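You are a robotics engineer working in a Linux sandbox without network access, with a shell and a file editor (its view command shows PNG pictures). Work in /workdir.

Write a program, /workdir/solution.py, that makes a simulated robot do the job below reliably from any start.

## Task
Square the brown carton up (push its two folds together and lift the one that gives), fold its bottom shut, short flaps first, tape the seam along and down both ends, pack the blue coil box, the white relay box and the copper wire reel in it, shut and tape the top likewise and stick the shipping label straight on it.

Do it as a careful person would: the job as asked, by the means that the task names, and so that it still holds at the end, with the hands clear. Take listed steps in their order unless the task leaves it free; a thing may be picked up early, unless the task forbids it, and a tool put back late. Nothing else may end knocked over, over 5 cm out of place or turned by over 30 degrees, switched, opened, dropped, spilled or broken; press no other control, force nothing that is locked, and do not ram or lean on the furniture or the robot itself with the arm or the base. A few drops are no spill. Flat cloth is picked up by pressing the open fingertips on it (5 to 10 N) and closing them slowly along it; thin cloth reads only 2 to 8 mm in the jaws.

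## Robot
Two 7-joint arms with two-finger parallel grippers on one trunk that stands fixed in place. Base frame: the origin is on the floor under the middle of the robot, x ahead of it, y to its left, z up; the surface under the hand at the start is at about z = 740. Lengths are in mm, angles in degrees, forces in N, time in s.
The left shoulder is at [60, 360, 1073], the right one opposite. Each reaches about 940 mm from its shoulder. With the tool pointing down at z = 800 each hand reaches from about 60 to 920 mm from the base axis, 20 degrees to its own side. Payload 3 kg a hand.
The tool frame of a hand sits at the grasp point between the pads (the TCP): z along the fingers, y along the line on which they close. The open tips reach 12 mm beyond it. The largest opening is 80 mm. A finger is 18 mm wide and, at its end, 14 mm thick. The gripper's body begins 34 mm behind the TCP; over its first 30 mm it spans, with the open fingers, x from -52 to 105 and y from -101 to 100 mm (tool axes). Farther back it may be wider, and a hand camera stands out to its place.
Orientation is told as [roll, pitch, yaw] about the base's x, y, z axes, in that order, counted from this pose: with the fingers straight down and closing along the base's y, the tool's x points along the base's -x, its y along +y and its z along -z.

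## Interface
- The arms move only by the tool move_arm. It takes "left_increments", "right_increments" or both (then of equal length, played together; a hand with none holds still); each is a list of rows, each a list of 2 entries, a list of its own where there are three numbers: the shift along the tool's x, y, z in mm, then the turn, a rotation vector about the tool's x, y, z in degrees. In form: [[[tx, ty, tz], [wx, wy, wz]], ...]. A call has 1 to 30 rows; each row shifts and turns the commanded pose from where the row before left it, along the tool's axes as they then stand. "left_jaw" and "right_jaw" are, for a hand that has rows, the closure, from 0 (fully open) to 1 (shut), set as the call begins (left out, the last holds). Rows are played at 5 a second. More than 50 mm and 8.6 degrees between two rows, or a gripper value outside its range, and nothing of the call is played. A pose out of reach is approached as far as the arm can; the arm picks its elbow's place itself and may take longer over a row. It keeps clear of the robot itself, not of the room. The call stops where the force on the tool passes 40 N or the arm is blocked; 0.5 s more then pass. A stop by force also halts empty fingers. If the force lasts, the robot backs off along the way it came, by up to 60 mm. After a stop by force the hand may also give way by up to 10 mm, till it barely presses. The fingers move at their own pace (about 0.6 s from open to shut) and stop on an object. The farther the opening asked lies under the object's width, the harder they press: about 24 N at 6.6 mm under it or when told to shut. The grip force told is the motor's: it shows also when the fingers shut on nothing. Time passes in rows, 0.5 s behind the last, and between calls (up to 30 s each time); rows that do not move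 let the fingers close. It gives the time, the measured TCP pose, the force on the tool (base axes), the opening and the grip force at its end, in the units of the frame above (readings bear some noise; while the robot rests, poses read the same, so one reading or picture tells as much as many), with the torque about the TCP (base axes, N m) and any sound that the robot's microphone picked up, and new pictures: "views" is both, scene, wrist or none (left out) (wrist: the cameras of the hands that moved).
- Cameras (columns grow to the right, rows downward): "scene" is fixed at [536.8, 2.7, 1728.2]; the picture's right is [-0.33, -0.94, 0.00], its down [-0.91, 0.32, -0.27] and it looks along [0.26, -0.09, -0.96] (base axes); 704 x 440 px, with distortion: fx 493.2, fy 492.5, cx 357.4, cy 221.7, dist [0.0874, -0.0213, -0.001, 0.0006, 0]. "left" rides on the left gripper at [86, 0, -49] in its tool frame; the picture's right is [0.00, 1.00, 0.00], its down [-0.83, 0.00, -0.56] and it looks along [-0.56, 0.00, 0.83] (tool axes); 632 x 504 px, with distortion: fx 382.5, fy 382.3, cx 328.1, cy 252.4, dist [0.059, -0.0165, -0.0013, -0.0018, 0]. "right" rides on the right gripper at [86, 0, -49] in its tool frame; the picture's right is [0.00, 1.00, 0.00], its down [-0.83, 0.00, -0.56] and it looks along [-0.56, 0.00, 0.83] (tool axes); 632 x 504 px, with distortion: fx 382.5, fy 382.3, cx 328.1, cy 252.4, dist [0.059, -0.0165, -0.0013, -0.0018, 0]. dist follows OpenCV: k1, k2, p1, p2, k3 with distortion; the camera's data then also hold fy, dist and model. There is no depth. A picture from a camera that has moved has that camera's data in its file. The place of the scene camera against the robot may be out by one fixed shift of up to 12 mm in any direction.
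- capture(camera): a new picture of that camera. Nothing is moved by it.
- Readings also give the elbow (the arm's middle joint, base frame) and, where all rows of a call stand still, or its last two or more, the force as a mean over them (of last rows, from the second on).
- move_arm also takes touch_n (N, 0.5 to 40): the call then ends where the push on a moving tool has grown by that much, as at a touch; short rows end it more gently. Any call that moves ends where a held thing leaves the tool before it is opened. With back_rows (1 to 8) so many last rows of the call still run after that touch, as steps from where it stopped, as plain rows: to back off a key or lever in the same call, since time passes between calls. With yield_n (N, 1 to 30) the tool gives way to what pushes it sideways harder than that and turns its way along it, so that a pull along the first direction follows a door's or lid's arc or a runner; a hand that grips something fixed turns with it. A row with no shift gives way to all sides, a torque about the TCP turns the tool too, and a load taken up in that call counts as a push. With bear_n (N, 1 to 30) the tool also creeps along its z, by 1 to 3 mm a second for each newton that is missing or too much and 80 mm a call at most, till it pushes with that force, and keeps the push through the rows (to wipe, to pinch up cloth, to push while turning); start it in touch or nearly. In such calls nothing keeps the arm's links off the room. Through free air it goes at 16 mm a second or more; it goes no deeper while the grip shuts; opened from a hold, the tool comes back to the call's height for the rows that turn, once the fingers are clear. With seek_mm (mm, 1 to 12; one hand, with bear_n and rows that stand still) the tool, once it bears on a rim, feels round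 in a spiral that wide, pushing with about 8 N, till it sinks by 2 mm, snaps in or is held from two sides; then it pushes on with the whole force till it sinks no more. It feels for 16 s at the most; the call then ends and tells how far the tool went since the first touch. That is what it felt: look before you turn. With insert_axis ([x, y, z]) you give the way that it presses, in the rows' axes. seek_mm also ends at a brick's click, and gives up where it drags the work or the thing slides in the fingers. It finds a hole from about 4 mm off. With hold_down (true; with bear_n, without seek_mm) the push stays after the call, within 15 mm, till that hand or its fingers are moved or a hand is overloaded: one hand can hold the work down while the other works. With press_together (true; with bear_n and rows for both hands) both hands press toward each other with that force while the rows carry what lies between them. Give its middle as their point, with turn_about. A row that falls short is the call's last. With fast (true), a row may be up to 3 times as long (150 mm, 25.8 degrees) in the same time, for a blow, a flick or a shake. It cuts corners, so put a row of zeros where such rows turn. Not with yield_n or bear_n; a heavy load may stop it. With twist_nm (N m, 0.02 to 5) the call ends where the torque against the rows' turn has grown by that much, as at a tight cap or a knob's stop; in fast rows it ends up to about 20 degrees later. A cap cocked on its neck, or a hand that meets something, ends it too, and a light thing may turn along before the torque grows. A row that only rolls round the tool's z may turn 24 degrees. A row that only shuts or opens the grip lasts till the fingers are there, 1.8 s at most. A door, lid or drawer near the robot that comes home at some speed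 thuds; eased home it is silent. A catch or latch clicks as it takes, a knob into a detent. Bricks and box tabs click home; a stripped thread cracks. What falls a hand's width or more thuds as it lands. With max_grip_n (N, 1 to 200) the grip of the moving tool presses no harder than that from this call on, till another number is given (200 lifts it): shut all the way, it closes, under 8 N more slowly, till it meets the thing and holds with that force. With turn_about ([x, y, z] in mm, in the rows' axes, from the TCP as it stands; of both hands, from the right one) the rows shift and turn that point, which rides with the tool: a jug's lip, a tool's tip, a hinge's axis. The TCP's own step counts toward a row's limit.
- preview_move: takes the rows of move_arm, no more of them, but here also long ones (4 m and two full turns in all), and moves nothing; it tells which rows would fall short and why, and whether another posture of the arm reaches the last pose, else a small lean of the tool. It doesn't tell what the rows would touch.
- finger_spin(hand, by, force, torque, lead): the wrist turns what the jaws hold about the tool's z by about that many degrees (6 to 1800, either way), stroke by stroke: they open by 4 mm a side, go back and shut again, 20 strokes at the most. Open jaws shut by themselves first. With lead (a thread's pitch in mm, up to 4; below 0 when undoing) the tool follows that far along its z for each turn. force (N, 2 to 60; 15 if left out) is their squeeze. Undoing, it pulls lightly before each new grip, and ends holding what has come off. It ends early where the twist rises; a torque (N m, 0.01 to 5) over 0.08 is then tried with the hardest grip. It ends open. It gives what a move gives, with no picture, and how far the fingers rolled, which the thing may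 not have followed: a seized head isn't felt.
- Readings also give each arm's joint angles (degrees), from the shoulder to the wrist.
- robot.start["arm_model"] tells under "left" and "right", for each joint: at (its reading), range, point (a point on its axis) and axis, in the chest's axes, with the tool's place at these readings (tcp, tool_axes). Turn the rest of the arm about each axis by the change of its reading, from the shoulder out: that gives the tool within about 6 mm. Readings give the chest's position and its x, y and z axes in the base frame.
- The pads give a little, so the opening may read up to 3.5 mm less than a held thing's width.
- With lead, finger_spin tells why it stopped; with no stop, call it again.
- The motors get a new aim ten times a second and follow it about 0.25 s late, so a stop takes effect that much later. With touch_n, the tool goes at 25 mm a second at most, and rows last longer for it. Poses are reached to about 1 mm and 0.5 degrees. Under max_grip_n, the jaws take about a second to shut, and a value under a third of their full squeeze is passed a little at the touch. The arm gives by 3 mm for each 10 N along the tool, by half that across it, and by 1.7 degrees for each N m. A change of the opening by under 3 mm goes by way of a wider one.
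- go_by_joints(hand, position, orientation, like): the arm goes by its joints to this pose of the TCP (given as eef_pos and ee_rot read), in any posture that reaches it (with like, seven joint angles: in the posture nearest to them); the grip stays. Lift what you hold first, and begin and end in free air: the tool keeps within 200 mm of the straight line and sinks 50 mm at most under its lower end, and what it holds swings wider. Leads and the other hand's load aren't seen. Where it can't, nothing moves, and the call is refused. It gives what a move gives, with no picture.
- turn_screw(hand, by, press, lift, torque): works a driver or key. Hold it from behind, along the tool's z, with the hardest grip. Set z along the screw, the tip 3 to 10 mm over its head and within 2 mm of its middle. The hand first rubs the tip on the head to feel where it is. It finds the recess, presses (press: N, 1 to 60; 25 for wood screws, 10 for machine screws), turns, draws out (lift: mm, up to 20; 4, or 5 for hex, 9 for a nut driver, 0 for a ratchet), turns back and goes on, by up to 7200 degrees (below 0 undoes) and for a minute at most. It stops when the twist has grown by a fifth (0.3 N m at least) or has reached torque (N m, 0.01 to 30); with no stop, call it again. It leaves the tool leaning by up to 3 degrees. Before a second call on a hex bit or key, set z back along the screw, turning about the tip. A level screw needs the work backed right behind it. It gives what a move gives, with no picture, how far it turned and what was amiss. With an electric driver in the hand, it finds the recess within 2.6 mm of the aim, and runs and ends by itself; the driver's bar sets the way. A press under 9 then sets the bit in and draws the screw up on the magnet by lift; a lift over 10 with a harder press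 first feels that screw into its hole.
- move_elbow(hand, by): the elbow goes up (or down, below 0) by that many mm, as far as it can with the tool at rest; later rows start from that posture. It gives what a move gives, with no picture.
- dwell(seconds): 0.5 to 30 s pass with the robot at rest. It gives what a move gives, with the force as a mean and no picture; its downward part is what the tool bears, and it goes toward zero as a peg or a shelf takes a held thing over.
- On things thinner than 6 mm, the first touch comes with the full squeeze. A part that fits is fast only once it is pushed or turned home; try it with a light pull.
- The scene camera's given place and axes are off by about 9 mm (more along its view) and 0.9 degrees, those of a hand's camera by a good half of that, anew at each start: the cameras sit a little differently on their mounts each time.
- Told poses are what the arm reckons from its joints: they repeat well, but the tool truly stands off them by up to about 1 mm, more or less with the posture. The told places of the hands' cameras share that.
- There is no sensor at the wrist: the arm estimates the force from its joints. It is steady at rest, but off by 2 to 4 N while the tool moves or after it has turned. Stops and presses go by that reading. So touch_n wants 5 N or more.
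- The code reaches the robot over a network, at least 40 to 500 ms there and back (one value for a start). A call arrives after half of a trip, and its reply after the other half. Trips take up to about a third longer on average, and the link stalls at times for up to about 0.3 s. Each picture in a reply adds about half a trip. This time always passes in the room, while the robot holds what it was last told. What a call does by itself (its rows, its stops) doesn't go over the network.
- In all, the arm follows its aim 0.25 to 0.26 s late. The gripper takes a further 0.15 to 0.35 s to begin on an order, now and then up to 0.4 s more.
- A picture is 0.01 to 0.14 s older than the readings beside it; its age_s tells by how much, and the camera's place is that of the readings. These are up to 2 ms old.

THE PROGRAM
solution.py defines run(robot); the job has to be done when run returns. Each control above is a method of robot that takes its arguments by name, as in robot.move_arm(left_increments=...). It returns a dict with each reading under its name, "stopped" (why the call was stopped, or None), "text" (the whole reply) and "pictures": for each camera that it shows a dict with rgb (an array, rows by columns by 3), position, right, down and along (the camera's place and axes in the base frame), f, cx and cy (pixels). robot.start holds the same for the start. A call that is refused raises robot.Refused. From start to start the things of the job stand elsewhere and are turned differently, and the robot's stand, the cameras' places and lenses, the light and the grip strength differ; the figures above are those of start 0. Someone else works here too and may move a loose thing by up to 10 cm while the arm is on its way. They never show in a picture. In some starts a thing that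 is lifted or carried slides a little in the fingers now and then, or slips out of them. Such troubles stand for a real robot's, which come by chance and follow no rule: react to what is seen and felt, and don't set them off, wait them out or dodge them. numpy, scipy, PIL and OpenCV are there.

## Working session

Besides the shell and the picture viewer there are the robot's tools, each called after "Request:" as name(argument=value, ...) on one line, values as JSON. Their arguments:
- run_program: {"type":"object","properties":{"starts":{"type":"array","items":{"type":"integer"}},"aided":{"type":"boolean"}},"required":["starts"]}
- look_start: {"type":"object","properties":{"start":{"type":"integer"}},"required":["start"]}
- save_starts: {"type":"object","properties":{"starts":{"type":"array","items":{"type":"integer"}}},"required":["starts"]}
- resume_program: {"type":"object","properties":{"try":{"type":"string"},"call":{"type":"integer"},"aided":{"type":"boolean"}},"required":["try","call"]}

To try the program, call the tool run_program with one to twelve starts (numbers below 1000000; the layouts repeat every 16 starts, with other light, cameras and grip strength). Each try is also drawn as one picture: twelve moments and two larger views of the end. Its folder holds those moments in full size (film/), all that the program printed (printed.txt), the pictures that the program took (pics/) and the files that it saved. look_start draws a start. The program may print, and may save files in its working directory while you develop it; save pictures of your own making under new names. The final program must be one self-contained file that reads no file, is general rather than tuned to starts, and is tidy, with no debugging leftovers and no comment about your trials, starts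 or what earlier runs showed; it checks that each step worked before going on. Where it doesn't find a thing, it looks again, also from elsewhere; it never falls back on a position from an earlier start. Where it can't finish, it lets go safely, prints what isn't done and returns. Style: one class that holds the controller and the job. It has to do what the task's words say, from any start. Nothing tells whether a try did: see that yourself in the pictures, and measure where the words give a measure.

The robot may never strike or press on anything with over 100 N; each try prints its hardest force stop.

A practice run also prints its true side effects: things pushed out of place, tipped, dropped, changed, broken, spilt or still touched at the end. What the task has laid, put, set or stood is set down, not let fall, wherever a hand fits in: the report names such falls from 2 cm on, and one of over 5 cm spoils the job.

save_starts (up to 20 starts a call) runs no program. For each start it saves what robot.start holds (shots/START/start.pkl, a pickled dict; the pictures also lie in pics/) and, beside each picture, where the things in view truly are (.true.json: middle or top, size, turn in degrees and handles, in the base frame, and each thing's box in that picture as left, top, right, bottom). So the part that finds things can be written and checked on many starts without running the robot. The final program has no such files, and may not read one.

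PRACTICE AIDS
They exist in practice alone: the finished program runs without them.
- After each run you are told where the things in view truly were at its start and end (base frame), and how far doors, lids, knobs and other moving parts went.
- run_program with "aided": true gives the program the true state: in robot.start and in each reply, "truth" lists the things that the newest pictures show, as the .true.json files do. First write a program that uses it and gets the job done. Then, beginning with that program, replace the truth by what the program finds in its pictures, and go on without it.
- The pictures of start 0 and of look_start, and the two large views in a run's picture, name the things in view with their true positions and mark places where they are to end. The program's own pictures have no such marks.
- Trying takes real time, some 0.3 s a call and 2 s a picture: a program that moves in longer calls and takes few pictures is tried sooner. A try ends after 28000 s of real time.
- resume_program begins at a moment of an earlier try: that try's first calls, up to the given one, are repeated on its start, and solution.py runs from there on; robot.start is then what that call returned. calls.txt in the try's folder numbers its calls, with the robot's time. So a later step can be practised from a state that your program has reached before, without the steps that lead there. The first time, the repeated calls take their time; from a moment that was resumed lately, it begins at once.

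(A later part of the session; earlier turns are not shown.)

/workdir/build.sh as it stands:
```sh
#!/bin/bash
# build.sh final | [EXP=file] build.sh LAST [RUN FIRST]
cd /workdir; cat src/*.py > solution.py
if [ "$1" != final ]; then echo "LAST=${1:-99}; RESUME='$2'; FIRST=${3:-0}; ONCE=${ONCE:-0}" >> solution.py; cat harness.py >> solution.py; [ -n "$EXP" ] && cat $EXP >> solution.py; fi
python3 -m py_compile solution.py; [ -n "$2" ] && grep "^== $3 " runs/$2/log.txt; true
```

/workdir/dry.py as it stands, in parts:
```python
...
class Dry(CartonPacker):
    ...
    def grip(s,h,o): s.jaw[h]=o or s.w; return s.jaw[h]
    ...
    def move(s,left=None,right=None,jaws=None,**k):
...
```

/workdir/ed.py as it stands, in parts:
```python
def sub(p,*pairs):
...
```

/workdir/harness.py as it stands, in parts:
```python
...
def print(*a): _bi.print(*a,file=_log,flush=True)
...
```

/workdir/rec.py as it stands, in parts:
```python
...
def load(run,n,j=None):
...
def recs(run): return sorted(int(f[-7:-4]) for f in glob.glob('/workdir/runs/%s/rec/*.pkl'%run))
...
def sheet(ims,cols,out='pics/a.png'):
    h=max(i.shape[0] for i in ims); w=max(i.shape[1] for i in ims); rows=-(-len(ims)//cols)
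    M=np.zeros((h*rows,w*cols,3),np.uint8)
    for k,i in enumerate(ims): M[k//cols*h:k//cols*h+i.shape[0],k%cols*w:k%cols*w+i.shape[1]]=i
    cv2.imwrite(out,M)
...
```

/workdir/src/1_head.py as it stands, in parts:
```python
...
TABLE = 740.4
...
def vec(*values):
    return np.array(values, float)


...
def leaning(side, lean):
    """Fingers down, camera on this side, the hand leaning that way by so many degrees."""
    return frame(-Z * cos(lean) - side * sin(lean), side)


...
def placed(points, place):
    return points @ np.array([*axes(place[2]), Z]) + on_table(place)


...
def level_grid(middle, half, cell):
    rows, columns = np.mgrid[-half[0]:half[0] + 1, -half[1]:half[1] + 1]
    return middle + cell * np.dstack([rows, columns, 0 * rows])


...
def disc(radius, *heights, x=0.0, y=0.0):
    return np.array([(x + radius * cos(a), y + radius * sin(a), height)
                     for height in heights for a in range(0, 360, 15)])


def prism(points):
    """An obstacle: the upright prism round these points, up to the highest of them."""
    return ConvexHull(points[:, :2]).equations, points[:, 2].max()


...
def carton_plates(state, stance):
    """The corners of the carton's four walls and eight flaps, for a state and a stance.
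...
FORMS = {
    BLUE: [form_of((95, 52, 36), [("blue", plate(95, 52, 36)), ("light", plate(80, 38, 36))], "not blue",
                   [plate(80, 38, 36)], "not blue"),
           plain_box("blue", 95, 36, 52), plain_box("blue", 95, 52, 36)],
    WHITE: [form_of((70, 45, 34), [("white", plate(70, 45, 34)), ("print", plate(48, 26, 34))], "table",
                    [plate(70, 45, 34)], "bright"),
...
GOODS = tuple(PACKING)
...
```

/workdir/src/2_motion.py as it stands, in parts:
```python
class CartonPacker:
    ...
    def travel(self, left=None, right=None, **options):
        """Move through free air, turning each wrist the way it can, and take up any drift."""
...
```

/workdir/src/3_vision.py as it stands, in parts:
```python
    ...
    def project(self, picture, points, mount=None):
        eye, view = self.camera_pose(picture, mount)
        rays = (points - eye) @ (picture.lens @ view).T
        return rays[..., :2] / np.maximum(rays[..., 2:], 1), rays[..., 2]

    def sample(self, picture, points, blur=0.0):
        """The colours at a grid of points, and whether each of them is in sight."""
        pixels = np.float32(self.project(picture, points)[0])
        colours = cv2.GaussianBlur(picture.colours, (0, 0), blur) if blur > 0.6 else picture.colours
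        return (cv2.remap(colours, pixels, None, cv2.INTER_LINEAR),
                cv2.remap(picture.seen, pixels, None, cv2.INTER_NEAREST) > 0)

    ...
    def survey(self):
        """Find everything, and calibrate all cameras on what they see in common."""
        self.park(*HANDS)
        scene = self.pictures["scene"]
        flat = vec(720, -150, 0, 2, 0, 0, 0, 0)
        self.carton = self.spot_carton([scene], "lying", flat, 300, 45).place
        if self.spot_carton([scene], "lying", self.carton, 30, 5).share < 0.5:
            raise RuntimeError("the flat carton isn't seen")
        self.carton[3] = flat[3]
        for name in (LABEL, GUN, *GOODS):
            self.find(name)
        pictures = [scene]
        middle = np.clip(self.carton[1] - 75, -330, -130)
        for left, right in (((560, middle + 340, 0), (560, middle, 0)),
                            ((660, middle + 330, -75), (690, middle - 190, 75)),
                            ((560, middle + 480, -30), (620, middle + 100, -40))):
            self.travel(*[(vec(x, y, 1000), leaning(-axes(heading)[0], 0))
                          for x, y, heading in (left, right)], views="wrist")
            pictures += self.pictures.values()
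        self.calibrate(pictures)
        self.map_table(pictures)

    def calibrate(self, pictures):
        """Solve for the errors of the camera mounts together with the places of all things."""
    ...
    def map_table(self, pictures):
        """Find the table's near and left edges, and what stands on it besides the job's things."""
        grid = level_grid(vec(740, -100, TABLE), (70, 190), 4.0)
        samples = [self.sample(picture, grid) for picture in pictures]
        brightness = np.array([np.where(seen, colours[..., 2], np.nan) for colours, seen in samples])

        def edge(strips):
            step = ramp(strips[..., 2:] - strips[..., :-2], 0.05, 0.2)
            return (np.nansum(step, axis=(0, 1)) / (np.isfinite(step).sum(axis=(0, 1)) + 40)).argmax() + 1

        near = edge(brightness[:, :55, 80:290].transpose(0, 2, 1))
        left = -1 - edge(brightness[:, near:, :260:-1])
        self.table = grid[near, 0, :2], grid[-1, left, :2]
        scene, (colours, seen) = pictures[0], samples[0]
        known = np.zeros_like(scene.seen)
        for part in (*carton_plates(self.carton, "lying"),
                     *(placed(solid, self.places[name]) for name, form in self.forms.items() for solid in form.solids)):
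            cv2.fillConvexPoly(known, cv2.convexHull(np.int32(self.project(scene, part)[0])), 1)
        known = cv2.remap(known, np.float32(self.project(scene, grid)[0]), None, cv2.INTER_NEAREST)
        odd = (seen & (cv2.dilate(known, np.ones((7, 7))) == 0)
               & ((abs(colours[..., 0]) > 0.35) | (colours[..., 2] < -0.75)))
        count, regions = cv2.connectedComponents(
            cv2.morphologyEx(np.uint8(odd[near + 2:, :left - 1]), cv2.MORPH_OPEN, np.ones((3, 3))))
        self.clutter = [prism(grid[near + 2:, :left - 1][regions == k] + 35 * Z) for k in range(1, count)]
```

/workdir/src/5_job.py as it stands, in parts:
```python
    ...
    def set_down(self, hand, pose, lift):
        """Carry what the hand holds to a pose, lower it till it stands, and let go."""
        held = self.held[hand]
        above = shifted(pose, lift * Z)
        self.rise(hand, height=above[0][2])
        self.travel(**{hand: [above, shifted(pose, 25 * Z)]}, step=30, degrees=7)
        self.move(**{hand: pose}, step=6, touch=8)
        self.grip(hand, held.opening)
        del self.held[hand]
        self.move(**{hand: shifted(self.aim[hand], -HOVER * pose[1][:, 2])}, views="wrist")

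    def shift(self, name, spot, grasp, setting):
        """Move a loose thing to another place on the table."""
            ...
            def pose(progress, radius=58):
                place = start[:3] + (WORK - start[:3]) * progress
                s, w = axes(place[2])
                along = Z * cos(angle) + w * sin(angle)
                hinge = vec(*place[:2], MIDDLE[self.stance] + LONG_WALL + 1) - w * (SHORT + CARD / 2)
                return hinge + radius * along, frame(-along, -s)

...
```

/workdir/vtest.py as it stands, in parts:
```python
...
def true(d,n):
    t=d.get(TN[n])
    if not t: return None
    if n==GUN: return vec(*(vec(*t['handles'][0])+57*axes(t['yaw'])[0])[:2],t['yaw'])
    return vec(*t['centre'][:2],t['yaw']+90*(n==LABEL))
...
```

```bash
cd /workdir && cat rec.py && cat dry.py && ls; ls -d tries/* 2>/dev/null | tail -5; ls shots | head -30
```

```text
import sys,pickle,glob,time,numpy as np,json
from types import SimpleNamespace as NS
exec(''.join(open(f).read() for f in sorted(glob.glob('/workdir/src/*.py'))))
np.set_printoptions(precision=1,suppress=True,linewidth=200)
def raw(run,n):
    d=pickle.load(open('/workdir/runs/%s/rec/%03d.pkl'%(run,n),'rb'))
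    for p in d['pictures'].values(): p['rgb']=cv2.imdecode(p['rgb'],1)[:,:,::-1].copy()
    return d
def load(run,n,j=None):
    d=raw(run,n)
    if j is None:
        j=CartonPacker(NS(start=d['readings'])); vars(j).update(d['state'])
    j.readings=d['readings']; j.pictures={c:j.develop(c,p) for c,p in d['pictures'].items()}
    for c,p in d['pictures'].items():
        P=j.pictures[c]; P.rgb=cv2.undistort(p['rgb'],P.lens,vec(*p['dist']))
    j.truth={t['name']:t for t in d['truth']}
    return j
def recs(run): return sorted(int(f[-7:-4]) for f in glob.glob('/workdir/runs/%s/rec/*.pkl'%run))
def draw(j,P,parts=(),scale=1,col=(0,255,0),im=None):
    if im is None: im=cv2.resize(P.rgb[:,:,::-1].copy(),None,fx=scale,fy=scale,interpolation=cv2.INTER_CUBIC)
    for part in parts:
        px,d=j.project(P,np.array(part))
        if d.min()>15: cv2.polylines(im,[cv2.convexHull(np.int32(((px+.5)*scale-.5)*16))],True,col,1,cv2.LINE_AA,4)
    return im
def sheet(ims,cols,out='pics/a.png'):
    h=max(i.shape[0] for i in ims); w=max(i.shape[1] for i in ims); rows=-(-len(ims)//cols)
    M=np.zeros((h*rows,w*cols,3),np.uint8)
    for k,i in enumerate(ims): M[k//cols*h:k//cols*h+i.shape[0],k%cols*w:k%cols*w+i.shape[1]]=i
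    cv2.imwrite(out,M)
if __name__=='__main__':  # rec.py run cols scale n[:cams] ...
    run=sys.argv[1]; ims=[]; sc=float(sys.argv[3])
    for a in sys.argv[4:]:
        n,_,cams=a.partition(':'); d=raw(run,int(n))
        for c,p in d['pictures'].items():
            if not cams or c[0] in cams:
                im=cv2.resize(p['rgb'][:,:,::-1],None,fx=sc,fy=sc,interpolation=cv2.INTER_AREA if sc<1 else cv2.INTER_CUBIC)
                if c!='scene': im=im[::-1,::-1].copy()
                cv2.putText(im,n+c[0],(3,14),0,.5,(0,255,255),1); ims.append(im)
    sheet(ims,int(sys.argv[2]))
from pdraw import *
import traceback,collections,rec
from scipy.spatial import cKDTree
class Dry(CartonPacker):
    def pose(s,h): return s.aim[h] if hasattr(s,'aim') else super().pose(h)
    def force(s,h): return vec(0,20*HANDS[h],20)
    def opening(s,h): return s.jaw[h]
    def call(s,c,**k): return {'stopped':None}
    def unwind(s,*h): pass
    def look_again(s,n,h,t=0): pass
    def find(s,n,*a): pass
    def find_carton(s): return s.carton
    def taped(s): s.tp=not getattr(s,"tp",True); s.view_carton(); return s.tp
    def gun_seat(s): return 0*Z,np.eye(3)
    def search(s,*a): return 1,None
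    def labelled(s): s.lb=not getattr(s,"lb",True); return s.lb
    def contents(s): return 0
    def squeeze(s,y): return 10
    def grip(s,h,o): s.jaw[h]=o or s.w; return s.jaw[h]
    def pick(s,n,g,l): s.w=s.forms[n].size[1]; super().pick(n,g,l); s.w=3
    def move(s,left=None,right=None,jaws=None,**k):
        s.jaw.update(jaws or {}); P={h:[p] if isinstance(p,tuple) else list(p) for h,p in(('left',left),('right',right)) if p is not None}
        f=[f for f in traceback.extract_stack() if f.filename=='<string>' and f.name not in('move','travel','rise','grip','roll')][-1]; w='%s:%d'%(f.name,f.lineno)
        for i in range(max(map(len,P.values()))):
            a=dict(s.aim)
            for h in P: s.aim[h]=P[h][min(i,len(P[h])-1)]
            for t in(.25,.5,.75,1):
                now={h:(a[h][0]+(s.aim[h][0]-a[h][0])*t,a[h][1]@Rotation.from_rotvec(Rotation.from_matrix(a[h][1].T@s.aim[h][1]).as_rotvec()*t).as_matrix()) for h in HANDS}
                pts={h:hand_points([now[h]],round(s.jaw[h])) for h in HANDS}
                for h in P:
                    s.rec(w,h[0]+' reach',spare_reach(h,now[h])); s.rec(w,h[0]+' feeder',clearance(pts[h],s.solids(LABEL)) if LABEL in s.places else 99); s.rec(w,h[0]+' table',pts[h][:,2].min()-TABLE+8)
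                    s.rec(w,h[0]+' goods',clearance(pts[h],s.solids(*[g for g in GOODS if g in s.places])+s.clutter)+(50 if f.name in('pick','set_down','pack') else 0))
                    if 'right' not in s.held: s.rec(w,h[0]+' gun',clearance(pts[h],s.solids(GUN))+(50 if f.name in('pick','set_down') else 0))
                s.rec(w,'hands',cKDTree(pts['left']).query(pts['right'])[0].min()-5)
        s.heard="rip snap"; s.pictures={"left":0}; s.readings["right_wrist_torque"]=[.3,.6,0]; return False
    def rec(s,w,k,v): s.R[w,k]=min(s.R.get((w,k),999),v)
def dry(L,lim=12):
    j0=layout(L); j=Dry(j0.robot); vars(j).update(vars(j0)); j.R={}; j.jaw={'left':80,'right':80}; j.w=3; j.park(*HANDS); j.make_room()
    j.carton[:3]=j.site; j.view_carton(); j.pop_open(j.site); j.view_carton(); j.overfold(j.site,21); j.carton[3]=80
    j.stand_up(); j.seal(); j.turn_over()
    for n in GOODS: j.pack(n)
    j.seal(); j.stick_label()
    return {k:round(v) for k,v in j.R.items() if v<lim}
if __name__=='__main__':
    A=collections.defaultdict(dict)
    for a in sys.argv[1:]:
        if '=' in a: exec(a); continue
        try:
            for k,v in dry(int(a)).items(): A[k][a]=v
        except RuntimeError as e: print(a,e)
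    for k,v in A.items(): print(*k,*(['%s:%d'%x for x in v.items()] if len(set(v.values()))>1 or len(v)<3 else ['all',*set(v.values())]))
__pycache__
arms.py
build.sh
ctest.py
dev.py
dry.py
ed.py
exp1.py
exp2.py
exp3.py
exp4.py
expbase.py
gl
gtest.py
guns.json
harness.py
kin.py
last.sh
layouts.py
lg
m.sh
mont.py
mtest.py
ov
pall.sh
pdraw.py
pics
ptest.py
py
rec.py
rtest.py
runs
shots
show.py
solution.py
src
start0
t.py
t2.py
t3.py
tails.py
tools_sheet.py
ttest.py
vis.py
vtest.py
0
1
10
11
12
13
14
15
16
17
18
19
2
20
21
22
23
24
25
26
27
28
29
3
30
31
38
4
5
54
```

```bash
cd /workdir && cat harness.py && ls runs | tail -30 && head -40 runs/080_start56/log.txt | cut -c1-200
```

```text
# ======== development harness ========
import sys as _sys, os as _os, pickle as _pk, time as _tm, builtins as _bi, traceback as _tb
np.set_printoptions(precision=1,suppress=True,linewidth=250)
_log=open('log.txt','w')
def print(*a): _bi.print(*a,file=_log,flush=True)
_TN={GUN:'red tape gun'}
class Dev(CartonPacker):
    truth={}; n=0; fresh=[]
    def call(s,control,**k):
        t=_tm.process_time(); r=super().call(control,**k); s.n+=1
        for x in r.get('truth') or []: s.truth[x['name']]=x
        s.fresh=r.get('truth') or s.fresh
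        if r.get('pictures'):
            _os.makedirs('rec',exist_ok=True)
            _pk.dump(dict(readings={a:b for a,b in s.readings.items() if a not in('pictures',)},truth=s.fresh,state=s.dump(),
                pictures={c:{**p,'rgb':cv2.imencode('.png',np.uint8(p['rgb'])[:,:,::-1])[1]} for c,p in r['pictures'].items()}),open('rec/%03d.pkl'%s.n,'wb'))
        return r
    def dump(s): return {**{a:b for a,b in vars(s).items() if a not in('robot','pictures','readings','forms') and not callable(b)},'formno':{n:[g is f for g in FORMS[n]].index(True) for n,f in s.forms.items()}}
    def where(s): return '>'.join(f.name for f in _tb.extract_stack()[:-2] if f.filename.endswith('solution.py') and f.name not in('run','attempt','<lambda>','<module>','move','travel','spot_carton','find_carton','refine','search','carton_now'))
    def move(s,left=None,right=None,**k):
        try: return super().move(left,right,**k)
        finally:
            o=''
            for h,p in(('left',left),('right',right)):
                if p is None: continue
                g=p if isinstance(p,tuple) else p[-1]; P,R=s.pose(h); q=np.array(s.readings[h+'_joint angles'])
                lim=np.minimum(q-[-164,-99,-164,6,-164,-33,-209],[164,99,164,174,164,179,119]-q)
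                o+=' %s%s e%.1f F%s w%.1f'%(h[0],P.round().astype(int),np.linalg.norm(P-g[0]),s.force(h).round().astype(int),s.opening(h))+(' LIM%d=%d'%(lim.argmin()+1,q[lim.argmin()]) if lim.min()<8 else '')
                if h=='right' and 'right' in s.held: o+=' T%.2f el%d'%(vec(*s.readings['right_wrist_torque'])@R[:,2],s.readings['right_elbow'][2])
            print('%3d %5.1f %s%s %s %s%s'%(s.n,s.readings['time_s'],s.where(),o,s.heard[:60],'PIC' if k.get('views') else '',' STOP '+s.readings['stopped'][:100] if s.readings['stopped'] else ''))
            if k.get('views') and s.held: s.inhand()
    def inhand(s):
        for h,t in s.held.items():
            for x in s.fresh:
                if x['name']==_TN.get(t.name,t.name): P,R=s.pose(h); print('      !inhand',t.name,R.T@(vec(*x['centre'])-P),R.T@(vec(*x['handles'][0])-P) if x.get('handles') else '')
    def true_place(s,n):
        t=next((x for x in s.fresh if x['name']==_TN.get(n,n)),None)
        if not t: return None
        if n==GUN: return vec(*(vec(*t['handles'][0])+57*axes(t['yaw'])[0])[:2],t['yaw']) if 'handles' in t else None
        return vec(*t['centre'][:2],t['yaw']+90*(n==LABEL))
    def spot(s,n,f,p,near=None,span=125):
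        r=super().spot(n,f,p,near,span)
        if 'calibrate' not in s.where():
            t=s.true_place(n); e=None
            if r and t is not None: e=r.place-t; e[2]=wrap(e[2],0,f.period)
            print('      spot',n,[g is f for g in FORMS[n]].index(True),p.camera,r and '%s sc%.2f sh%.2f'%(r.place,r.score,r.share),'err',e, '' if r else t)
        return r
    def spot_carton(s,pics,stance,guess,span=125,swing=15):
        r=super().spot_carton(pics,stance,guess,span,swing)
        if 'calibrate' not in s.where():
            T={x['name'][13:]:x for x in s.fresh if x['name'].startswith('brown carton')}; e=''
            if '' in T:
                c=vec(*T['']['centre'])
                if stance=='lying': e=r.place[:3]-vec(*c[:2],T['']['yaw']+90)
                else:
                    f=carton_plates(r.place,stance)[[1,3]].mean(1); d=f-c; d=d[np.linalg.norm(d,axis=1).argmin()]
                    e=vec(*d,wrap(r.place[2]-T['']['yaw'],0,90))
            print('      carton',stance,''.join(p.camera[0] for p in pics),r.place.round().astype(int),'sc%.2f sh%.2f'%(r.score,r.share),'err',e,' '.join(''.join(w[0] for w in n.split())+'=%d'%t['now'] for n,t in sorted(T.items()) if 'now' in t and ('wall' not in n or n=='left wall')))
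        return r
    def calibrate(s,pics):
        super().calibrate(pics); print('      mounts',s.mounts)
    def tape_cover(s,*a):
        r=super().tape_cover(*a); print('      !tape %.2f'%r); return r
    def refine(s,m,f,*a):
        r=super().refine(m,f,*a)
        if len(a[0])!=8 and s.where().split('>')[-1] in('gun_seat','labelled'): print('      !fit',r[0],'%.2f'%r[1])
        return r
    def search(s,*a):
        r=super().search(*a)
        if s.where().split('>')[-1] in('pack','labelled') and a[1]=='any': print('      !search %.2f'%r[0],r[1])
        return r
    def choose_site(s):
        r=super().choose_site(); p,sp=s.opening_room(r); print('      site',r,'room %.0f spare %.0f'%(clearance(p,s.obstacles(*GOODS)),sp),'table',s.table,'clutter',len(s.clutter)); return r
    def attempt(s,title,step):
        titles=[t for t,_ in s.steps()]; k=titles.index(title) if title in titles else -1
        if 0<=k<FIRST: return True
        if k>LAST: return False
        print('== %d %s call %d t %.1f cpu %.0f'%(k,title,s.n,s.readings['time_s'],_tm.process_time()))
        _pk.dump(s.dump(),open('cp%d.pkl'%k,'wb'))
        if not(ONCE and k>=3): return super().attempt(title,step)
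        for i in range(ONCE):
            try: step(); return True
            except RuntimeError as e:
                print('FAILED',title,e)
                keep=s.pictures; s.pictures={}
                for c in('scene',*HANDS): s.call('capture',camera=c)
                s.pictures=keep
                if i==ONCE-1: raise SystemExit
                s.let_go()
def run(robot):
    j=Dev(robot)
    if RESUME: vars(j).update(_pk.load(open('/workdir/runs/%s/cp%d.pkl'%(RESUME,FIRST),'rb')))
    try: j.run()
    except Exception: print(_tb.format_exc()); raise
066_start35
066_start36
066_start38
066_start39
066_start40
067_start16
068_start16
069_start16
070_start39
071_start30
072_start21
073_start21
074_start21
075_start21
076_start21
077_start21
078_start21
079_start21
080_start41
080_start42
080_start45
080_start46
080_start47
080_start49
080_start50
080_start52
080_start54
080_start55
080_start56
080_start60
== 0 find the things call 0 t 0.0 cpu 0
  1   3.3 survey>park l[ 370  540 1030] e0.6 F[ 1  0 -1] w80.1 r[ 370 -540 1031] e0.7 F[0 1 0] w80.1  PIC
      carton lying s [ 693 -206    6    1    0    0    0    0] sc0.91 sh0.97 err [-15.4  -6.2   0.2] bbf=0 rbf=0
      carton lying s [ 693 -206    6    1    0    0    0    0] sc0.91 sh0.97 err [-15.4  -6.2   0.2] bbf=0 rbf=0
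      spot shipping label 0 scene [826.5 137.8   6.9] sc0.92 sh0.87 err [-18.5  -8.2  -0.1] 
      spot tape gun 0 scene [ 689.4 -605.    13.7] sc0.70 sh0.88 err None 
      spot tape gun 1 scene None err None None
      spot blue coil box 0 scene [672.1 -20.8  74.6] sc0.76 sh0.83 err [-15.9  -6.8   0.6] 
      spot white relay box 0 scene [699.9  90.2 -66.4] sc0.63 sh0.82 err [-17.1  -8.8   0.6] 
      spot copper wire reel 0 scene [786.7  18.9   0. ] sc0.86 sh0.83 err [-18.3  -7.1   0. ] 
  2  16.8 survey l[560  59 999] e1.0 F[0 1 0] w80.1 r[ 559 -282 1000] e0.8 F[-1 -1 -1] w80.1  PIC
  3  19.9 survey l[ 660   50 1000] e1.1 F[-1  3 -1] w80.1 r[ 689 -472 1000] e1.3 F[ 1  0 -1] w80.1  PIC
  4  24.3 survey l[560 200 999] e1.4 F[1 1 0] w80.1 r[ 619 -182 1001] e1.1 F[-1 -2 -1] w80.1  PIC
      mounts {'scene': array([-7.2, -0.9, -4.4, -0.1,  0.5, -0.3]), 'left': array([-2.7, -3.3, -1.6, -0.1,  0. , -0. ]), 'right': array([ 6.3, -5.1,  2.4, -0.2, -0.6, -0.3])}
== 1 make room call 4 t 24.3 cpu 22
      site [ 658. -185.    8.] room 20 spare 20 table (array([ 548., -860.]), array([1020.,  448.])) clutter 8
  5  44.0 make_room>arrange>shift>park r[ 370 -542 1031] e1.7 F[0 0 0] w80.1  PIC
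  6  48.2 make_room>arrange>shift>pick l[780   4 889] e0.5 F[-1  0  3] w72.1  PIC
      spot copper wire reel 0 left [804.2  26.2  -0. ] sc0.91 sh0.80 err [-0.8  0.2 -0. ] 
  7  49.8 make_room>arrange>shift>pick l[794  16 822] e0.4 F[1 2 1] w72.1  PIC
      spot copper wire reel 0 left [804.8  27.   -0. ] sc0.89 sh0.94 err [-0.2  1.  -0. ] 
  8  52.4 make_room>arrange>shift>pick l[803  25 778] e0.8 F[-1 -1  0] w72.1  
  9  54.3 make_room>arrange>shift>pick>grip l[803  25 778] e0.8 F[-1 -1  0] w49.7  
 10  55.7 make_room>arrange>shift>set_down>rise l[799  28 878] e1.2 F[ 1 -1 -2] w49.7  
 11  59.2 make_room>arrange>shift>set_down l[658 267 802] e0.6 F[-1 -1 -2] w49.7  
 12  60.9 make_room>arrange>shift>set_down l[658 267 778] e0.8 F[ 0  0 -3] w49.7  
 13  62.6 make_room>arrange>shift>set_down>grip l[658 268 778] e0.6 F[ 0  0 -1] w71.8  
 14  63.9 make_room>arrange>shift>set_down l[637 247 888] e1.0 F[ 0  1 -1] w71.8  PIC
      spot copper wire reel 0 left [659.3 269.5   0. ] sc0.88 sh0.82 err [-0.7  0.5  0. ] 
 15  65.1 make_room>arrange>shift>rise l[637 246 960] e0.9 F[ 1  1 -1] w71.8  
 16  67.8 make_room>arrange>shift>pick l[688 -14 889] e1.2 F[1 0 0] w73.5  PIC
      spot blue coil box 0 left [687.9 -13.4  74.5] sc0.75 sh0.94 err [-0.1  0.6  0.5] 
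 17  69.5 make_room>arrange>shift>pick l[688 -14 820] e0.9 F[1 0 0] w73.5  PIC
      spot blue coil box 0 left [688.1 -13.5  74.5] sc0.69 sh0.95 err [0.1 0.5 0.5] 
 18  72.2 make_room>arrange>shift>pick l[688 -15 774] e1.2 F[-1  0 -1] w73.5  
 19  74.1 make_room>arrange>shift>pick>grip l[688 -14 774] e0.7 F[-1  0 -1] w50.4  
 20  75.4 make_room>arrange>shift>set_down>rise l[688 -14 873] e1.4 F[ 0  1 -2] w50.4  
 21  79.1 make_room>arrange>shift>set_down l[750 299 799] e0.7 F[-2  0  0] w50.4  
 22  80.3 make_room>arrange>shift>set_down l[750 299 799] e24.8 F[1 0 0] w50.4   STOP stopped in row 3 (left hand): the force on the tool changed by as much as was asked; the commanded p
 23  82.2 make_room>arrange>shift>set_down>grip l[750 299 799] e0.0 F[1 0 0] w74.5  
```

```bash
cd /workdir && cat > /tmp/a.py <<'E'
import json,glob
for s in range(16):
    t=json.load(open(glob.glob(f'/workdir/shots/{s}/**/*scene.true.json',recursive=True)[0]))
    t=t if isinstance(t,list) else t.get('things',t)
    print(s,[(x['name'],[round(v) for v in x.get('middle',x.get('top',[]))],[round(v) for v in x.get('size',[])]) for x in t if not any(k in x['name'] for k in ('carton','coil','relay','reel','gun','label','flap'))])
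E
./py /tmp/a.py
```

```text
0 []
1 [('masking tape', [], [112, 112, 25])]
2 [('masking tape', [], [112, 112, 25])]
3 [('masking tape', [], [112, 112, 25])]
4 [('masking tape', [], [112, 112, 25])]
5 [('masking tape', [], [112, 112, 25])]
6 [('masking tape', [], [112, 112, 25])]
7 [('masking tape', [], [112, 112, 25])]
8 [('masking tape', [], [112, 112, 25])]
9 [('masking tape', [], [112, 112, 25])]
10 [('masking tape', [], [112, 112, 25])]
11 [('masking tape', [], [112, 112, 25])]
12 []
13 [('masking tape', [], [112, 112, 25])]
14 []
15 []
```

```bash
cd /workdir && cat > /tmp/a.py <<'E'
import json,glob,re
for s in range(16):
    t=json.load(open(glob.glob(f'/workdir/shots/{s}/**/*scene.true.json',recursive=True)[0]))
    t=t if isinstance(t,list) else t.get('things',t)
    print(s,[(x['name'],[round(v) for v in x.get('centre',[])]) for x in t if not any(k in x['name'] for k in ('carton','coil','relay','reel','gun','label','flap'))])
E
./py /tmp/a.py; sed -n 21,30p runs/080_start56/log.txt | cut -c1-260; sed -n 40,60p runs/080_start56/log.txt | cut -c1-260; sed -n 39,112p src/2_motion.py
```

```text
0 []
1 [('masking tape', [790, 355, 752])]
2 [('masking tape', [790, 255, 752])]
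3 [('masking tape', [790, 305, 752])]
4 [('masking tape', [790, 255, 752])]
5 [('masking tape', [790, 255, 752])]
6 [('masking tape', [790, 305, 752])]
7 [('masking tape', [790, 355, 752])]
8 [('masking tape', [790, 355, 752])]
9 [('masking tape', [790, 355, 752])]
10 [('masking tape', [790, 405, 752])]
11 [('masking tape', [790, 405, 752])]
12 []
13 [('masking tape', [840, 305, 752])]
14 []
15 []
      spot copper wire reel 0 left [804.8  27.   -0. ] sc0.89 sh0.94 err [-0.2  1.  -0. ] 
  8  52.4 make_room>arrange>shift>pick l[803  25 778] e0.8 F[-1 -1  0] w72.1  
  9  54.3 make_room>arrange>shift>pick>grip l[803  25 778] e0.8 F[-1 -1  0] w49.7  
 10  55.7 make_room>arrange>shift>set_down>rise l[799  28 878] e1.2 F[ 1 -1 -2] w49.7  
 11  59.2 make_room>arrange>shift>set_down l[658 267 802] e0.6 F[-1 -1 -2] w49.7  
 12  60.9 make_room>arrange>shift>set_down l[658 267 778] e0.8 F[ 0  0 -3] w49.7  
 13  62.6 make_room>arrange>shift>set_down>grip l[658 268 778] e0.6 F[ 0  0 -1] w71.8  
 14  63.9 make_room>arrange>shift>set_down l[637 247 888] e1.0 F[ 0  1 -1] w71.8  PIC
      spot copper wire reel 0 left [659.3 269.5   0. ] sc0.88 sh0.82 err [-0.7  0.5  0. ] 
 15  65.1 make_room>arrange>shift>rise l[637 246 960] e0.9 F[ 1  1 -1] w71.8  
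 23  82.2 make_room>arrange>shift>set_down>grip l[750 299 799] e0.0 F[1 0 0] w74.5  
 24  83.5 make_room>arrange>shift>set_down l[750 300 914] e0.6 F[ 2 -1  0] w74.5  PIC
      spot blue coil box 0 left None err None [745. 296.  91.]
 25  85.1 make_room>arrange>shift>look_again>rise l[ 750  300 1000] e1.3 F[ 3 -1 -1] w74.5  
 26  88.5 make_room>arrange>shift>look_again>find>park l[ 370  540 1029] e0.8 F[ 1 -2 -1] w74.5 r[ 370 -541 1031] e1.4 F[-1 -1  0] w80.1  PIC
      spot blue coil box 0 scene None err None [745. 296.  91.]
 27  91.8 make_room>arrange>shift>look_again>find l[ 570  200 1081] e0.7 F[ 1 -3 -3] w80.1  PIC
      spot blue coil box 0 left None err None [745. 296.  91.]
 28  95.2 make_room>arrange>shift>look_again>find>park l[ 369  540 1029] e1.0 F[ 2 -3 -2] w80.1  PIC
 29  98.1 make_room>arrange>shift>look_again>find r[ 569 -482 1081] e2.3 F[ 0  0 -1] w80.1  PIC
      spot blue coil box 0 right None err None [745. 296.  91.]
 30 101.2 make_room>arrange>shift>look_again>find>park r[ 370 -541 1031] e1.4 F[0 1 0] w80.1  PIC
 31 104.2 make_room>arrange>shift>look_again>find r[ 569 -201 1082] e2.0 F[-1  0 -1] w80.1  PIC
      spot blue coil box 0 right None err None [745. 296.  91.]
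 32 107.4 make_room>arrange>shift>look_again>find>park r[ 370 -541 1031] e1.6 F[0 0 0] w80.1  PIC
 33 110.0 make_room>arrange>shift>look_again>find l[ 570  320 1080] e0.6 F[ 1 -1  0] w80.1  PIC
      spot blue coil box 0 left [756.4 287.6  77.6] sc0.35 sh0.49 err [ 11.4  -8.4 -13.4] 
 34 113.0 make_room>arrange>shift>look_again>find>park l[ 370  540 1029] e0.9 F[ 3 -4 -2] w80.1  PIC
 35 115.4 make_room>arrange>shift>look_again>find r[ 571 -561 1081] e1.3 F[1 0 0] w80.1  PIC
      spot blue coil box 0 right None err None [745. 296.  91.]
 36 118.1 make_room>arrange>shift>look_again>find>park r[ 370 -541 1031] e1.5 F[ 0  1 -1] w80.1  PIC
    def call(self, control, **arguments):
        """Work one control; keep its readings, sounds and pictures."""
        try:
            reply = getattr(self.robot, control)(**arguments)
        except self.robot.Refused as refusal:
            raise RuntimeError(f"{control} was refused: {refusal}") from refusal
        if control != "capture":
            self.readings = reply
            self.pictures = {}
        self.heard += str(reply.get("heard") or "")
        for camera, shot in (reply.get("pictures") or {}).items():
            self.pictures[camera] = self.develop(camera, shot)
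        return reply

    def move(self, left=None, right=None, step=40, degrees=8, rest=0, jaws=None, views=None,
             touch=None):
        """Lead the hands through poses in step with each other; True if a touch ended it.

        Slow work in contact that a brief knock has stopped is taken up once more, more slowly.
        """
        tracks = tracks_along({hand: [self.aim[hand], *([path] if isinstance(path, tuple) else path)]
                               for hand, path in zip(HANDS, (left, right)) if path is not None},
                              step, degrees, rest)
        options = {hand + "_jaw": 1 - opening / 80 for hand, opening in (jaws or {}).items()}
        if touch:
            options["touch_n"] = touch
        self.heard = ""
        total = max(map(len, tracks.values())) - 1
        for first in range(0, total, 30):
            if views and first + 30 >= total:
                options["views"] = views
            for hand, track in tracks.items():
                options[hand + "_increments"] = increments(track[first:first + 31])
            reply = self.call("move_arm", **options)
            trouble = reply["stopped"]
            if max(np.linalg.norm(self.pose(hand)[0] - track[:first + 31][-1][0])
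                   for hand, track in tracks.items()) > 6:
                trouble = trouble or next((key for key in reply if "out of reach" in key), None)
            if not trouble:
                continue
            self.aim.update({hand: self.pose(hand) for hand in tracks})
            if touch and "as was asked" in trouble:
                return True
            if "left the tool" in trouble:
                self.held = {hand: held for hand, held in self.held.items() if self.opening(hand) > 10}
            if "passed its limit" not in trouble or not 2.5 < step <= 15:
                raise RuntimeError(trouble)
            gaps = sum(np.linalg.norm([pose[0] - self.aim[hand][0] for pose in track], axis=1)
                       for hand, track in tracks.items())
            row = first + gaps[first:first + 30].argmin()
            return self.move(**{hand: track[row:] for hand, track in tracks.items()},
                             step=2.5, degrees=degrees, rest=rest, views=views, touch=touch)
        self.aim.update({hand: track[-1] for hand, track in tracks.items()})
        return False

    def travel(self, left=None, right=None, **options):
        """Move through free air, turning each wrist the way it can, and take up any drift."""
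        paths = {}
        for hand, path in (("left", left), ("right", right)):
            if path is None:
                continue
            paths[hand] = [path] if isinstance(path, tuple) else list(path)
            paths[hand][:-1] = [within_reach(hand, pose) for pose in paths[hand][:-1]]
            start, end = self.aim[hand], paths[hand][0]
            rolls = wrist_roll(hand, start), wrist_roll(hand, end)
            if abs(rolls[1] - rolls[0]) > 120:
                middle = (start[0] + end[0]) / 2
                heading = azimuth(middle - shoulder(hand)) + HANDS[hand] * np.mean(rolls)
                paths[hand].insert(0, (middle, leaning(-axes(heading)[0], 0)))
        self.move(**paths, rest=1, **options)
        for hand in paths:
            if hand not in self.held and np.linalg.norm(self.pose(hand)[0] - self.aim[hand][0]) > 2.5:
                self.aim[hand] = self.pose(hand)
```

```bash
cd /workdir && cat > /tmp/a.py <<'E'
from rec import *
import os
def survey_pics(run):
    j=load(run,recs(run)[5])   # state after survey
    st=pickle.load(open('runs/%s/cp1.pkl'%run,'rb')); vars(j).update({k:v for k,v in st.items() if k!='formno'})
    j.forms={n:FORMS[n][k] for n,k in st['formno'].items()}
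    log=open('runs/%s/log.txt'%run).read().split('== 1 ')[0]
    ns=[int(l.split()[0]) for l in log.splitlines() if l[:3].strip().isdigit() and l.split()[2]=='survey']
    pics=[load(run,1,j).pictures['scene']]
    for n in ns: pics+=load(run,n,j).pictures.values()
    return j,pics
if __name__=='__main__':
  j,pics=survey_pics(sys.argv[1])
  grid = level_grid(vec(740, -100, TABLE), (70, 190), 4.0)
  ims=[]
  for P in pics:
    px=np.float32(j.project(P,grid)[0]); im=cv2.remap(P.rgb[:,:,::-1].copy(),px,None,cv2.INTER_LINEAR)*j.sample(P,grid)[1][...,None]
    ims.append(cv2.resize(np.uint8(im)[::-1,::-1],None,fx=1.7,fy=1.7))
  sheet(ims,2)
E
cp /tmp/a.py spics.py; ./py spics.py 080_start56
```

```text
(no output)
```

View /workdir/pics/a.png

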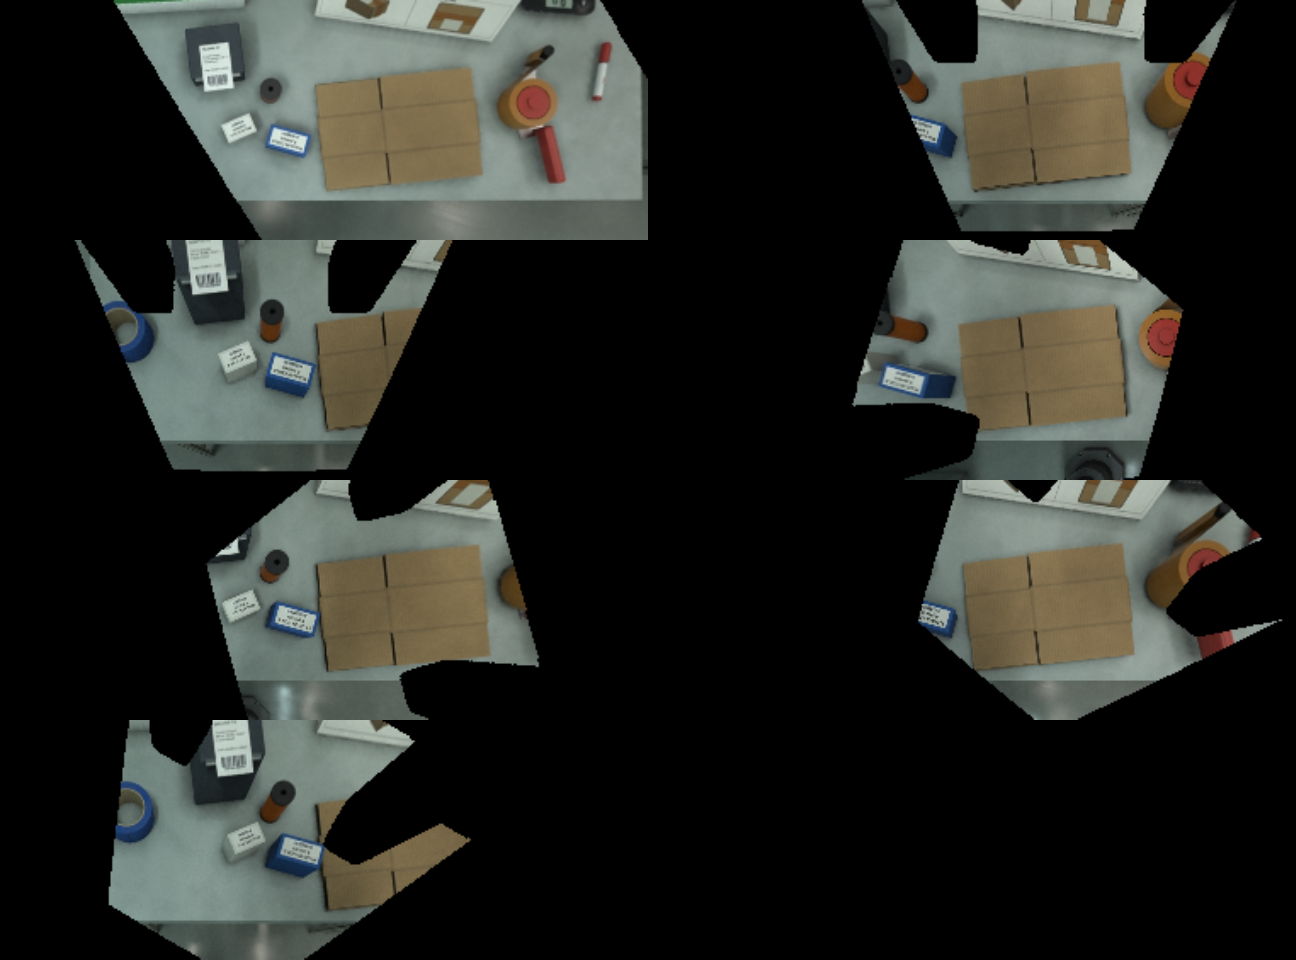

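```bash
cd /workdir && cat > /tmp/e.py <<'E'
from ed import sub
sub('3', '''            pictures += self.pictures.values()
        self.calibrate(pictures)
''','''            pictures += self.pictures.values()
        self.travel(left=(vec(570, 300, 1040), leaning(-X, 0)), views="wrist")
        pictures.append(self.pictures["left"])
        self.calibrate(pictures)
''',
('''        scene, (colours, seen) = pictures[0], samples[0]''','''        self.clutter = [prism(grid[near + 2:, :left - 1][regions == k] + 35 * Z) for k in range(1, count)]
'''),
'''        parts = [*carton_plates(self.carton, "lying"),
                 *(placed(solid, self.places[name]) for name in FORMS for solid in self.forms[name].solids)]
        odd = np.zeros(grid.shape[:2], bool)
        for index in (-1, 0):
            picture, (colours, seen) = pictures[index], samples[index]
            known = np.zeros_like(picture.seen)
            for part in parts:
                cv2.fillConvexPoly(known, cv2.convexHull(np.int32(self.project(picture, part)[0])), 1)
            known = cv2.remap(known, np.float32(self.project(picture, grid)[0]), None, cv2.INTER_NEAREST)
            odd[seen] = ((cv2.dilate(known, np.ones((7, 7))) == 0)
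                         & ((abs(colours[..., 0]) > 0.35) | (colours[..., 2] < -0.75)))[seen]
        on_table = np.s_[near + 2:, :left - 1]
        odd = cv2.morphologyEx(np.uint8(odd[on_table]), cv2.MORPH_OPEN, np.ones((3, 3)))
        count, regions = cv2.connectedComponents(odd)
        self.clutter = [prism(grid[on_table][regions == k] + 35 * Z) for k in range(1, count)]
''',
'''        """Find the table's near and left edges, and what stands on it besides the job's things."""
''','''        """Find the table's near and left edges, and what stands on it besides the job's things.

        The last picture, of the table's left part, fills in what the scene camera doesn't see.
        """
''')
sub('5','''        self.move(**{hand: pose}, step=6, touch=8)
        self.grip(hand, held.opening)
''','''        self.move(**{hand: pose}, step=6, touch=8)
        if held.name in GOODS and pose is not held.pose and self.pose(hand)[0][2] > pose[0][2] + 15:
            self.clutter.append(prism(disc(60, 0) + vec(*pose[0][:2], 35)))
            raise RuntimeError(f"something lies under the {held.name}")
        self.grip(hand, held.opening)
''')
E
cat ed.py; ./py /tmp/e.py; grep -n "set_down" src/*.py; sed -n '/^def disc/,/^def /p;/^def placed/,/^def /p;/^def prism/,/^def /p' src/1_head.py; sed -n 462,480p src/3_vision.py
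```

```text
def sub(p,*pairs):
    import glob
    p=glob.glob('/workdir/src/%s*'%p)[0] if len(p)==1 else '/workdir/'+p
    s=open(p).read()
    for a,b in zip(pairs[::2],pairs[1::2]):
        try:
            if isinstance(a,tuple):
                i=s.index(a[0]); k=s.index(a[1],i) if a[1] else len(s); s=s[:i]+b+s[k:]
            else:
                s.index(a); s=s.replace(a,b)
        except ValueError: print('NOT FOUND',p,repr(a)[:150])
    open(p,'w').write(s)
src/5_job.py:38:    def set_down(self, hand, pose, lift):
src/5_job.py:64:        self.set_down(hand, end, lift)
src/5_job.py:119:                    self.set_down(hand, held.pose, 180)
src/5_job.py:427:        self.set_down("right", self.held["right"].pose, 100)
def placed(points, place):
    return points @ np.array([*axes(place[2]), Z]) + on_table(place)


def block(x, y, z, spacing=np.inf):
def disc(radius, *heights, x=0.0, y=0.0):
    return np.array([(x + radius * cos(a), y + radius * sin(a), height)
                     for height in heights for a in range(0, 360, 15)])


def prism(points):
def prism(points):
    """An obstacle: the upright prism round these points, up to the highest of them."""
    return ConvexHull(points[:, :2]).equations, points[:, 2].max()


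def distances(points, obstacles):
        for index in (-1, 0):
            picture, (colours, seen) = pictures[index], samples[index]
            known = np.zeros_like(picture.seen)
            for part in parts:
                cv2.fillConvexPoly(known, cv2.convexHull(np.int32(self.project(picture, part)[0])), 1)
            known = cv2.remap(known, np.float32(self.project(picture, grid)[0]), None, cv2.INTER_NEAREST)
            odd[seen] = ((cv2.dilate(known, np.ones((7, 7))) == 0)
                         & ((abs(colours[..., 0]) > 0.35) | (colours[..., 2] < -0.75)))[seen]
        on_table = np.s_[near + 2:, :left - 1]
        odd = cv2.morphologyEx(np.uint8(odd[on_table]), cv2.MORPH_OPEN, np.ones((3, 3)))
        count, regions = cv2.connectedComponents(odd)
        self.clutter = [prism(grid[on_table][regions == k] + 35 * Z) for k in range(1, count)]
        self.clutter = [prism(grid[near + 2:, :left - 1][regions == k] + 35 * Z) for k in range(1, count)]
```

```bash
cd /workdir && cat > /tmp/e.py <<'E'
from ed import sub
sub('3','''        self.clutter = [prism(grid[near + 2:, :left - 1][regions == k] + 35 * Z) for k in range(1, count)]
''','')
sub('5','prism(disc(60, 0) + vec(*pose[0][:2], 35))','prism(placed(disc(60, 35), vec(*pose[0][:2], 0)))')
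E
./py /tmp/e.py; ./build.sh 0 && sed -n '/^def pdraw/,$p' pdraw.py | head -5; cat pdraw.py | head -40; cat layouts.py | head -30
```

```text
from rec import *
def layout(L):
    d={}
    for s in(L,L+16):
        for f in glob.glob(f'shots/{s}/pics/*.true.json'):
            for t in json.load(open(f))['things']: d[t['name']]=t
    j=CartonPacker(NS(start=pickle.load(open(f'shots/{L}/start.pkl','rb'))))
    for n in(*GOODS,LABEL): j.places[n]=vec(*d[n]['centre'][:2],d[n]['yaw']+90*(n==LABEL))
    c=d['brown carton']; j.carton=vec(*c['centre'][:2],c['yaw']+90,2,0,0,0,0)
    g=d.get('red tape gun'); j.places[GUN]=vec(*(vec(*g['handles'][0])+57*axes(g['yaw'])[0])[:2],g['yaw']) if g else vec(725,j.carton[1]-385,j.carton[2]+5)
    G=json.load(open('guns.json'))
    if not g and str(L) in G: j.places[GUN]=vec(*G[str(L)])
    m=d.get('masking tape',{'centre':[790,c['centre'][1]+520]})['centre']; j.clutter=[prism(placed(disc(62,35),vec(*m[:2],0)))]; j.table=vec(m[0]-240,-900),vec(1080,m[1]+90)
    return j
def pic(j,pts=(),S=.6):
    im=np.full((int(520*S),int(900*S),3),255,np.uint8); q=lambda p:np.int32(np.stack([(500-p[...,1])*S,(1000-p[...,0])*S],-1))
    for P,col in pts:
        for u in q(P): cv2.circle(im,tuple(map(int,u)),1,col)
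    for n,col in zip((*GOODS,LABEL,GUN),((255,0,0),(0,160,0),(0,120,255),(0,0,0),(0,0,255))):
        for so in j.forms[n].solids*(n in j.places): cv2.polylines(im,[cv2.convexHull(q(placed(so,j.places[n])))],True,col)
    cv2.polylines(im,[cv2.convexHull(q(carton_plates(j.carton,j.stance).reshape(-1,3)))],True,(0,90,160))
    cv2.polylines(im,[cv2.convexHull(q(carton_plates(vec(*WORK,90,-62,-62,-62,-62),'upright').reshape(-1,3)))],True,(160,90,160))
    cv2.rectangle(im,tuple(map(int,q(j.table[0]))),tuple(map(int,q(j.table[1]))),(0,0,0))
    g=level_grid(vec(760,50,TABLE),(120,220),2.); 
    for u in q(g[abs(distances(g,j.clutter))<1]): im[min(u[1],im.shape[0]-1),u[0]]=0
    return im
if __name__=='__main__':
    ims=[]
    for L in map(int,sys.argv[1:]):
        j=layout(L); j.site=j.choose_site(); a=j.opening_room(j.site)[0]; b=j.working_room()
        ims.append(pic(j,[(a[a[:,2]<TABLE+65],(180,180,255)),(b[b[:,2]<TABLE+65],(180,220,180))]))
    sheet(ims,2)
import json,glob,numpy as np,cv2
T={}
for s in range(16):
    d={}
    for f in glob.glob(f'shots/{s}/pics/*.true.json'):
        for t in json.load(open(f))['things']: d[t['name']]=t
    T[s]=d
if __name__=='__main__':
    S=0.32; W,H=int(1300*S),int(620*S)
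    M=np.full((H*4,W*4,3),255,np.uint8)
    for s,d in T.items():
        im=M[s//4*H:s//4*H+H,s%4*W:s%4*W+W]
        def px(p): return (int((520-p[1])*S),int((1120-p[0])*S))
        def rect(c,sz,yaw,col,off=(0,0)):
            a=np.radians(yaw); e=np.array([np.cos(a),np.sin(a)]); f=np.array([-e[1],e[0]])
            P=[np.array(c[:2])+e*(off[0]+i*sz[0]/2)+f*(off[1]+k*sz[1]/2) for i,k in((1,1),(1,-1),(-1,-1),(-1,1))]
            cv2.polylines(im,[np.array([px(p) for p in P])],True,col,1)
        for y in range(-700,500,100): cv2.line(im,px((500,y)),px((1120,y)),(200,200,200) if y else (120,120,120))
        for x in range(600,1120,100): cv2.line(im,px((x,520)),px((x,-780)),(220,220,220))
        for n,t in d.items():
            if n=='brown carton': rect(t['centre'],(370,254),t['yaw'],(0,90,160),(75,0))
            elif 'carton' in n or 'size' not in t: continue
            else: rect(t['centre'],t['size'],t['yaw'],(255,0,0) if 'blue' in n else (0,0,255) if 'gun' in n else (0,150,0) if n in('white relay box','copper wire reel') else (0,0,0))
        cv2.putText(im,str(s),(3,15),0,.5,(0,0,0),1); cv2.rectangle(im,(0,0),(W-1,H-1),(0,0,0))
    cv2.imwrite('pics/a.png',M)
    print(sorted({n for d in T.values() for n in d}))
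```

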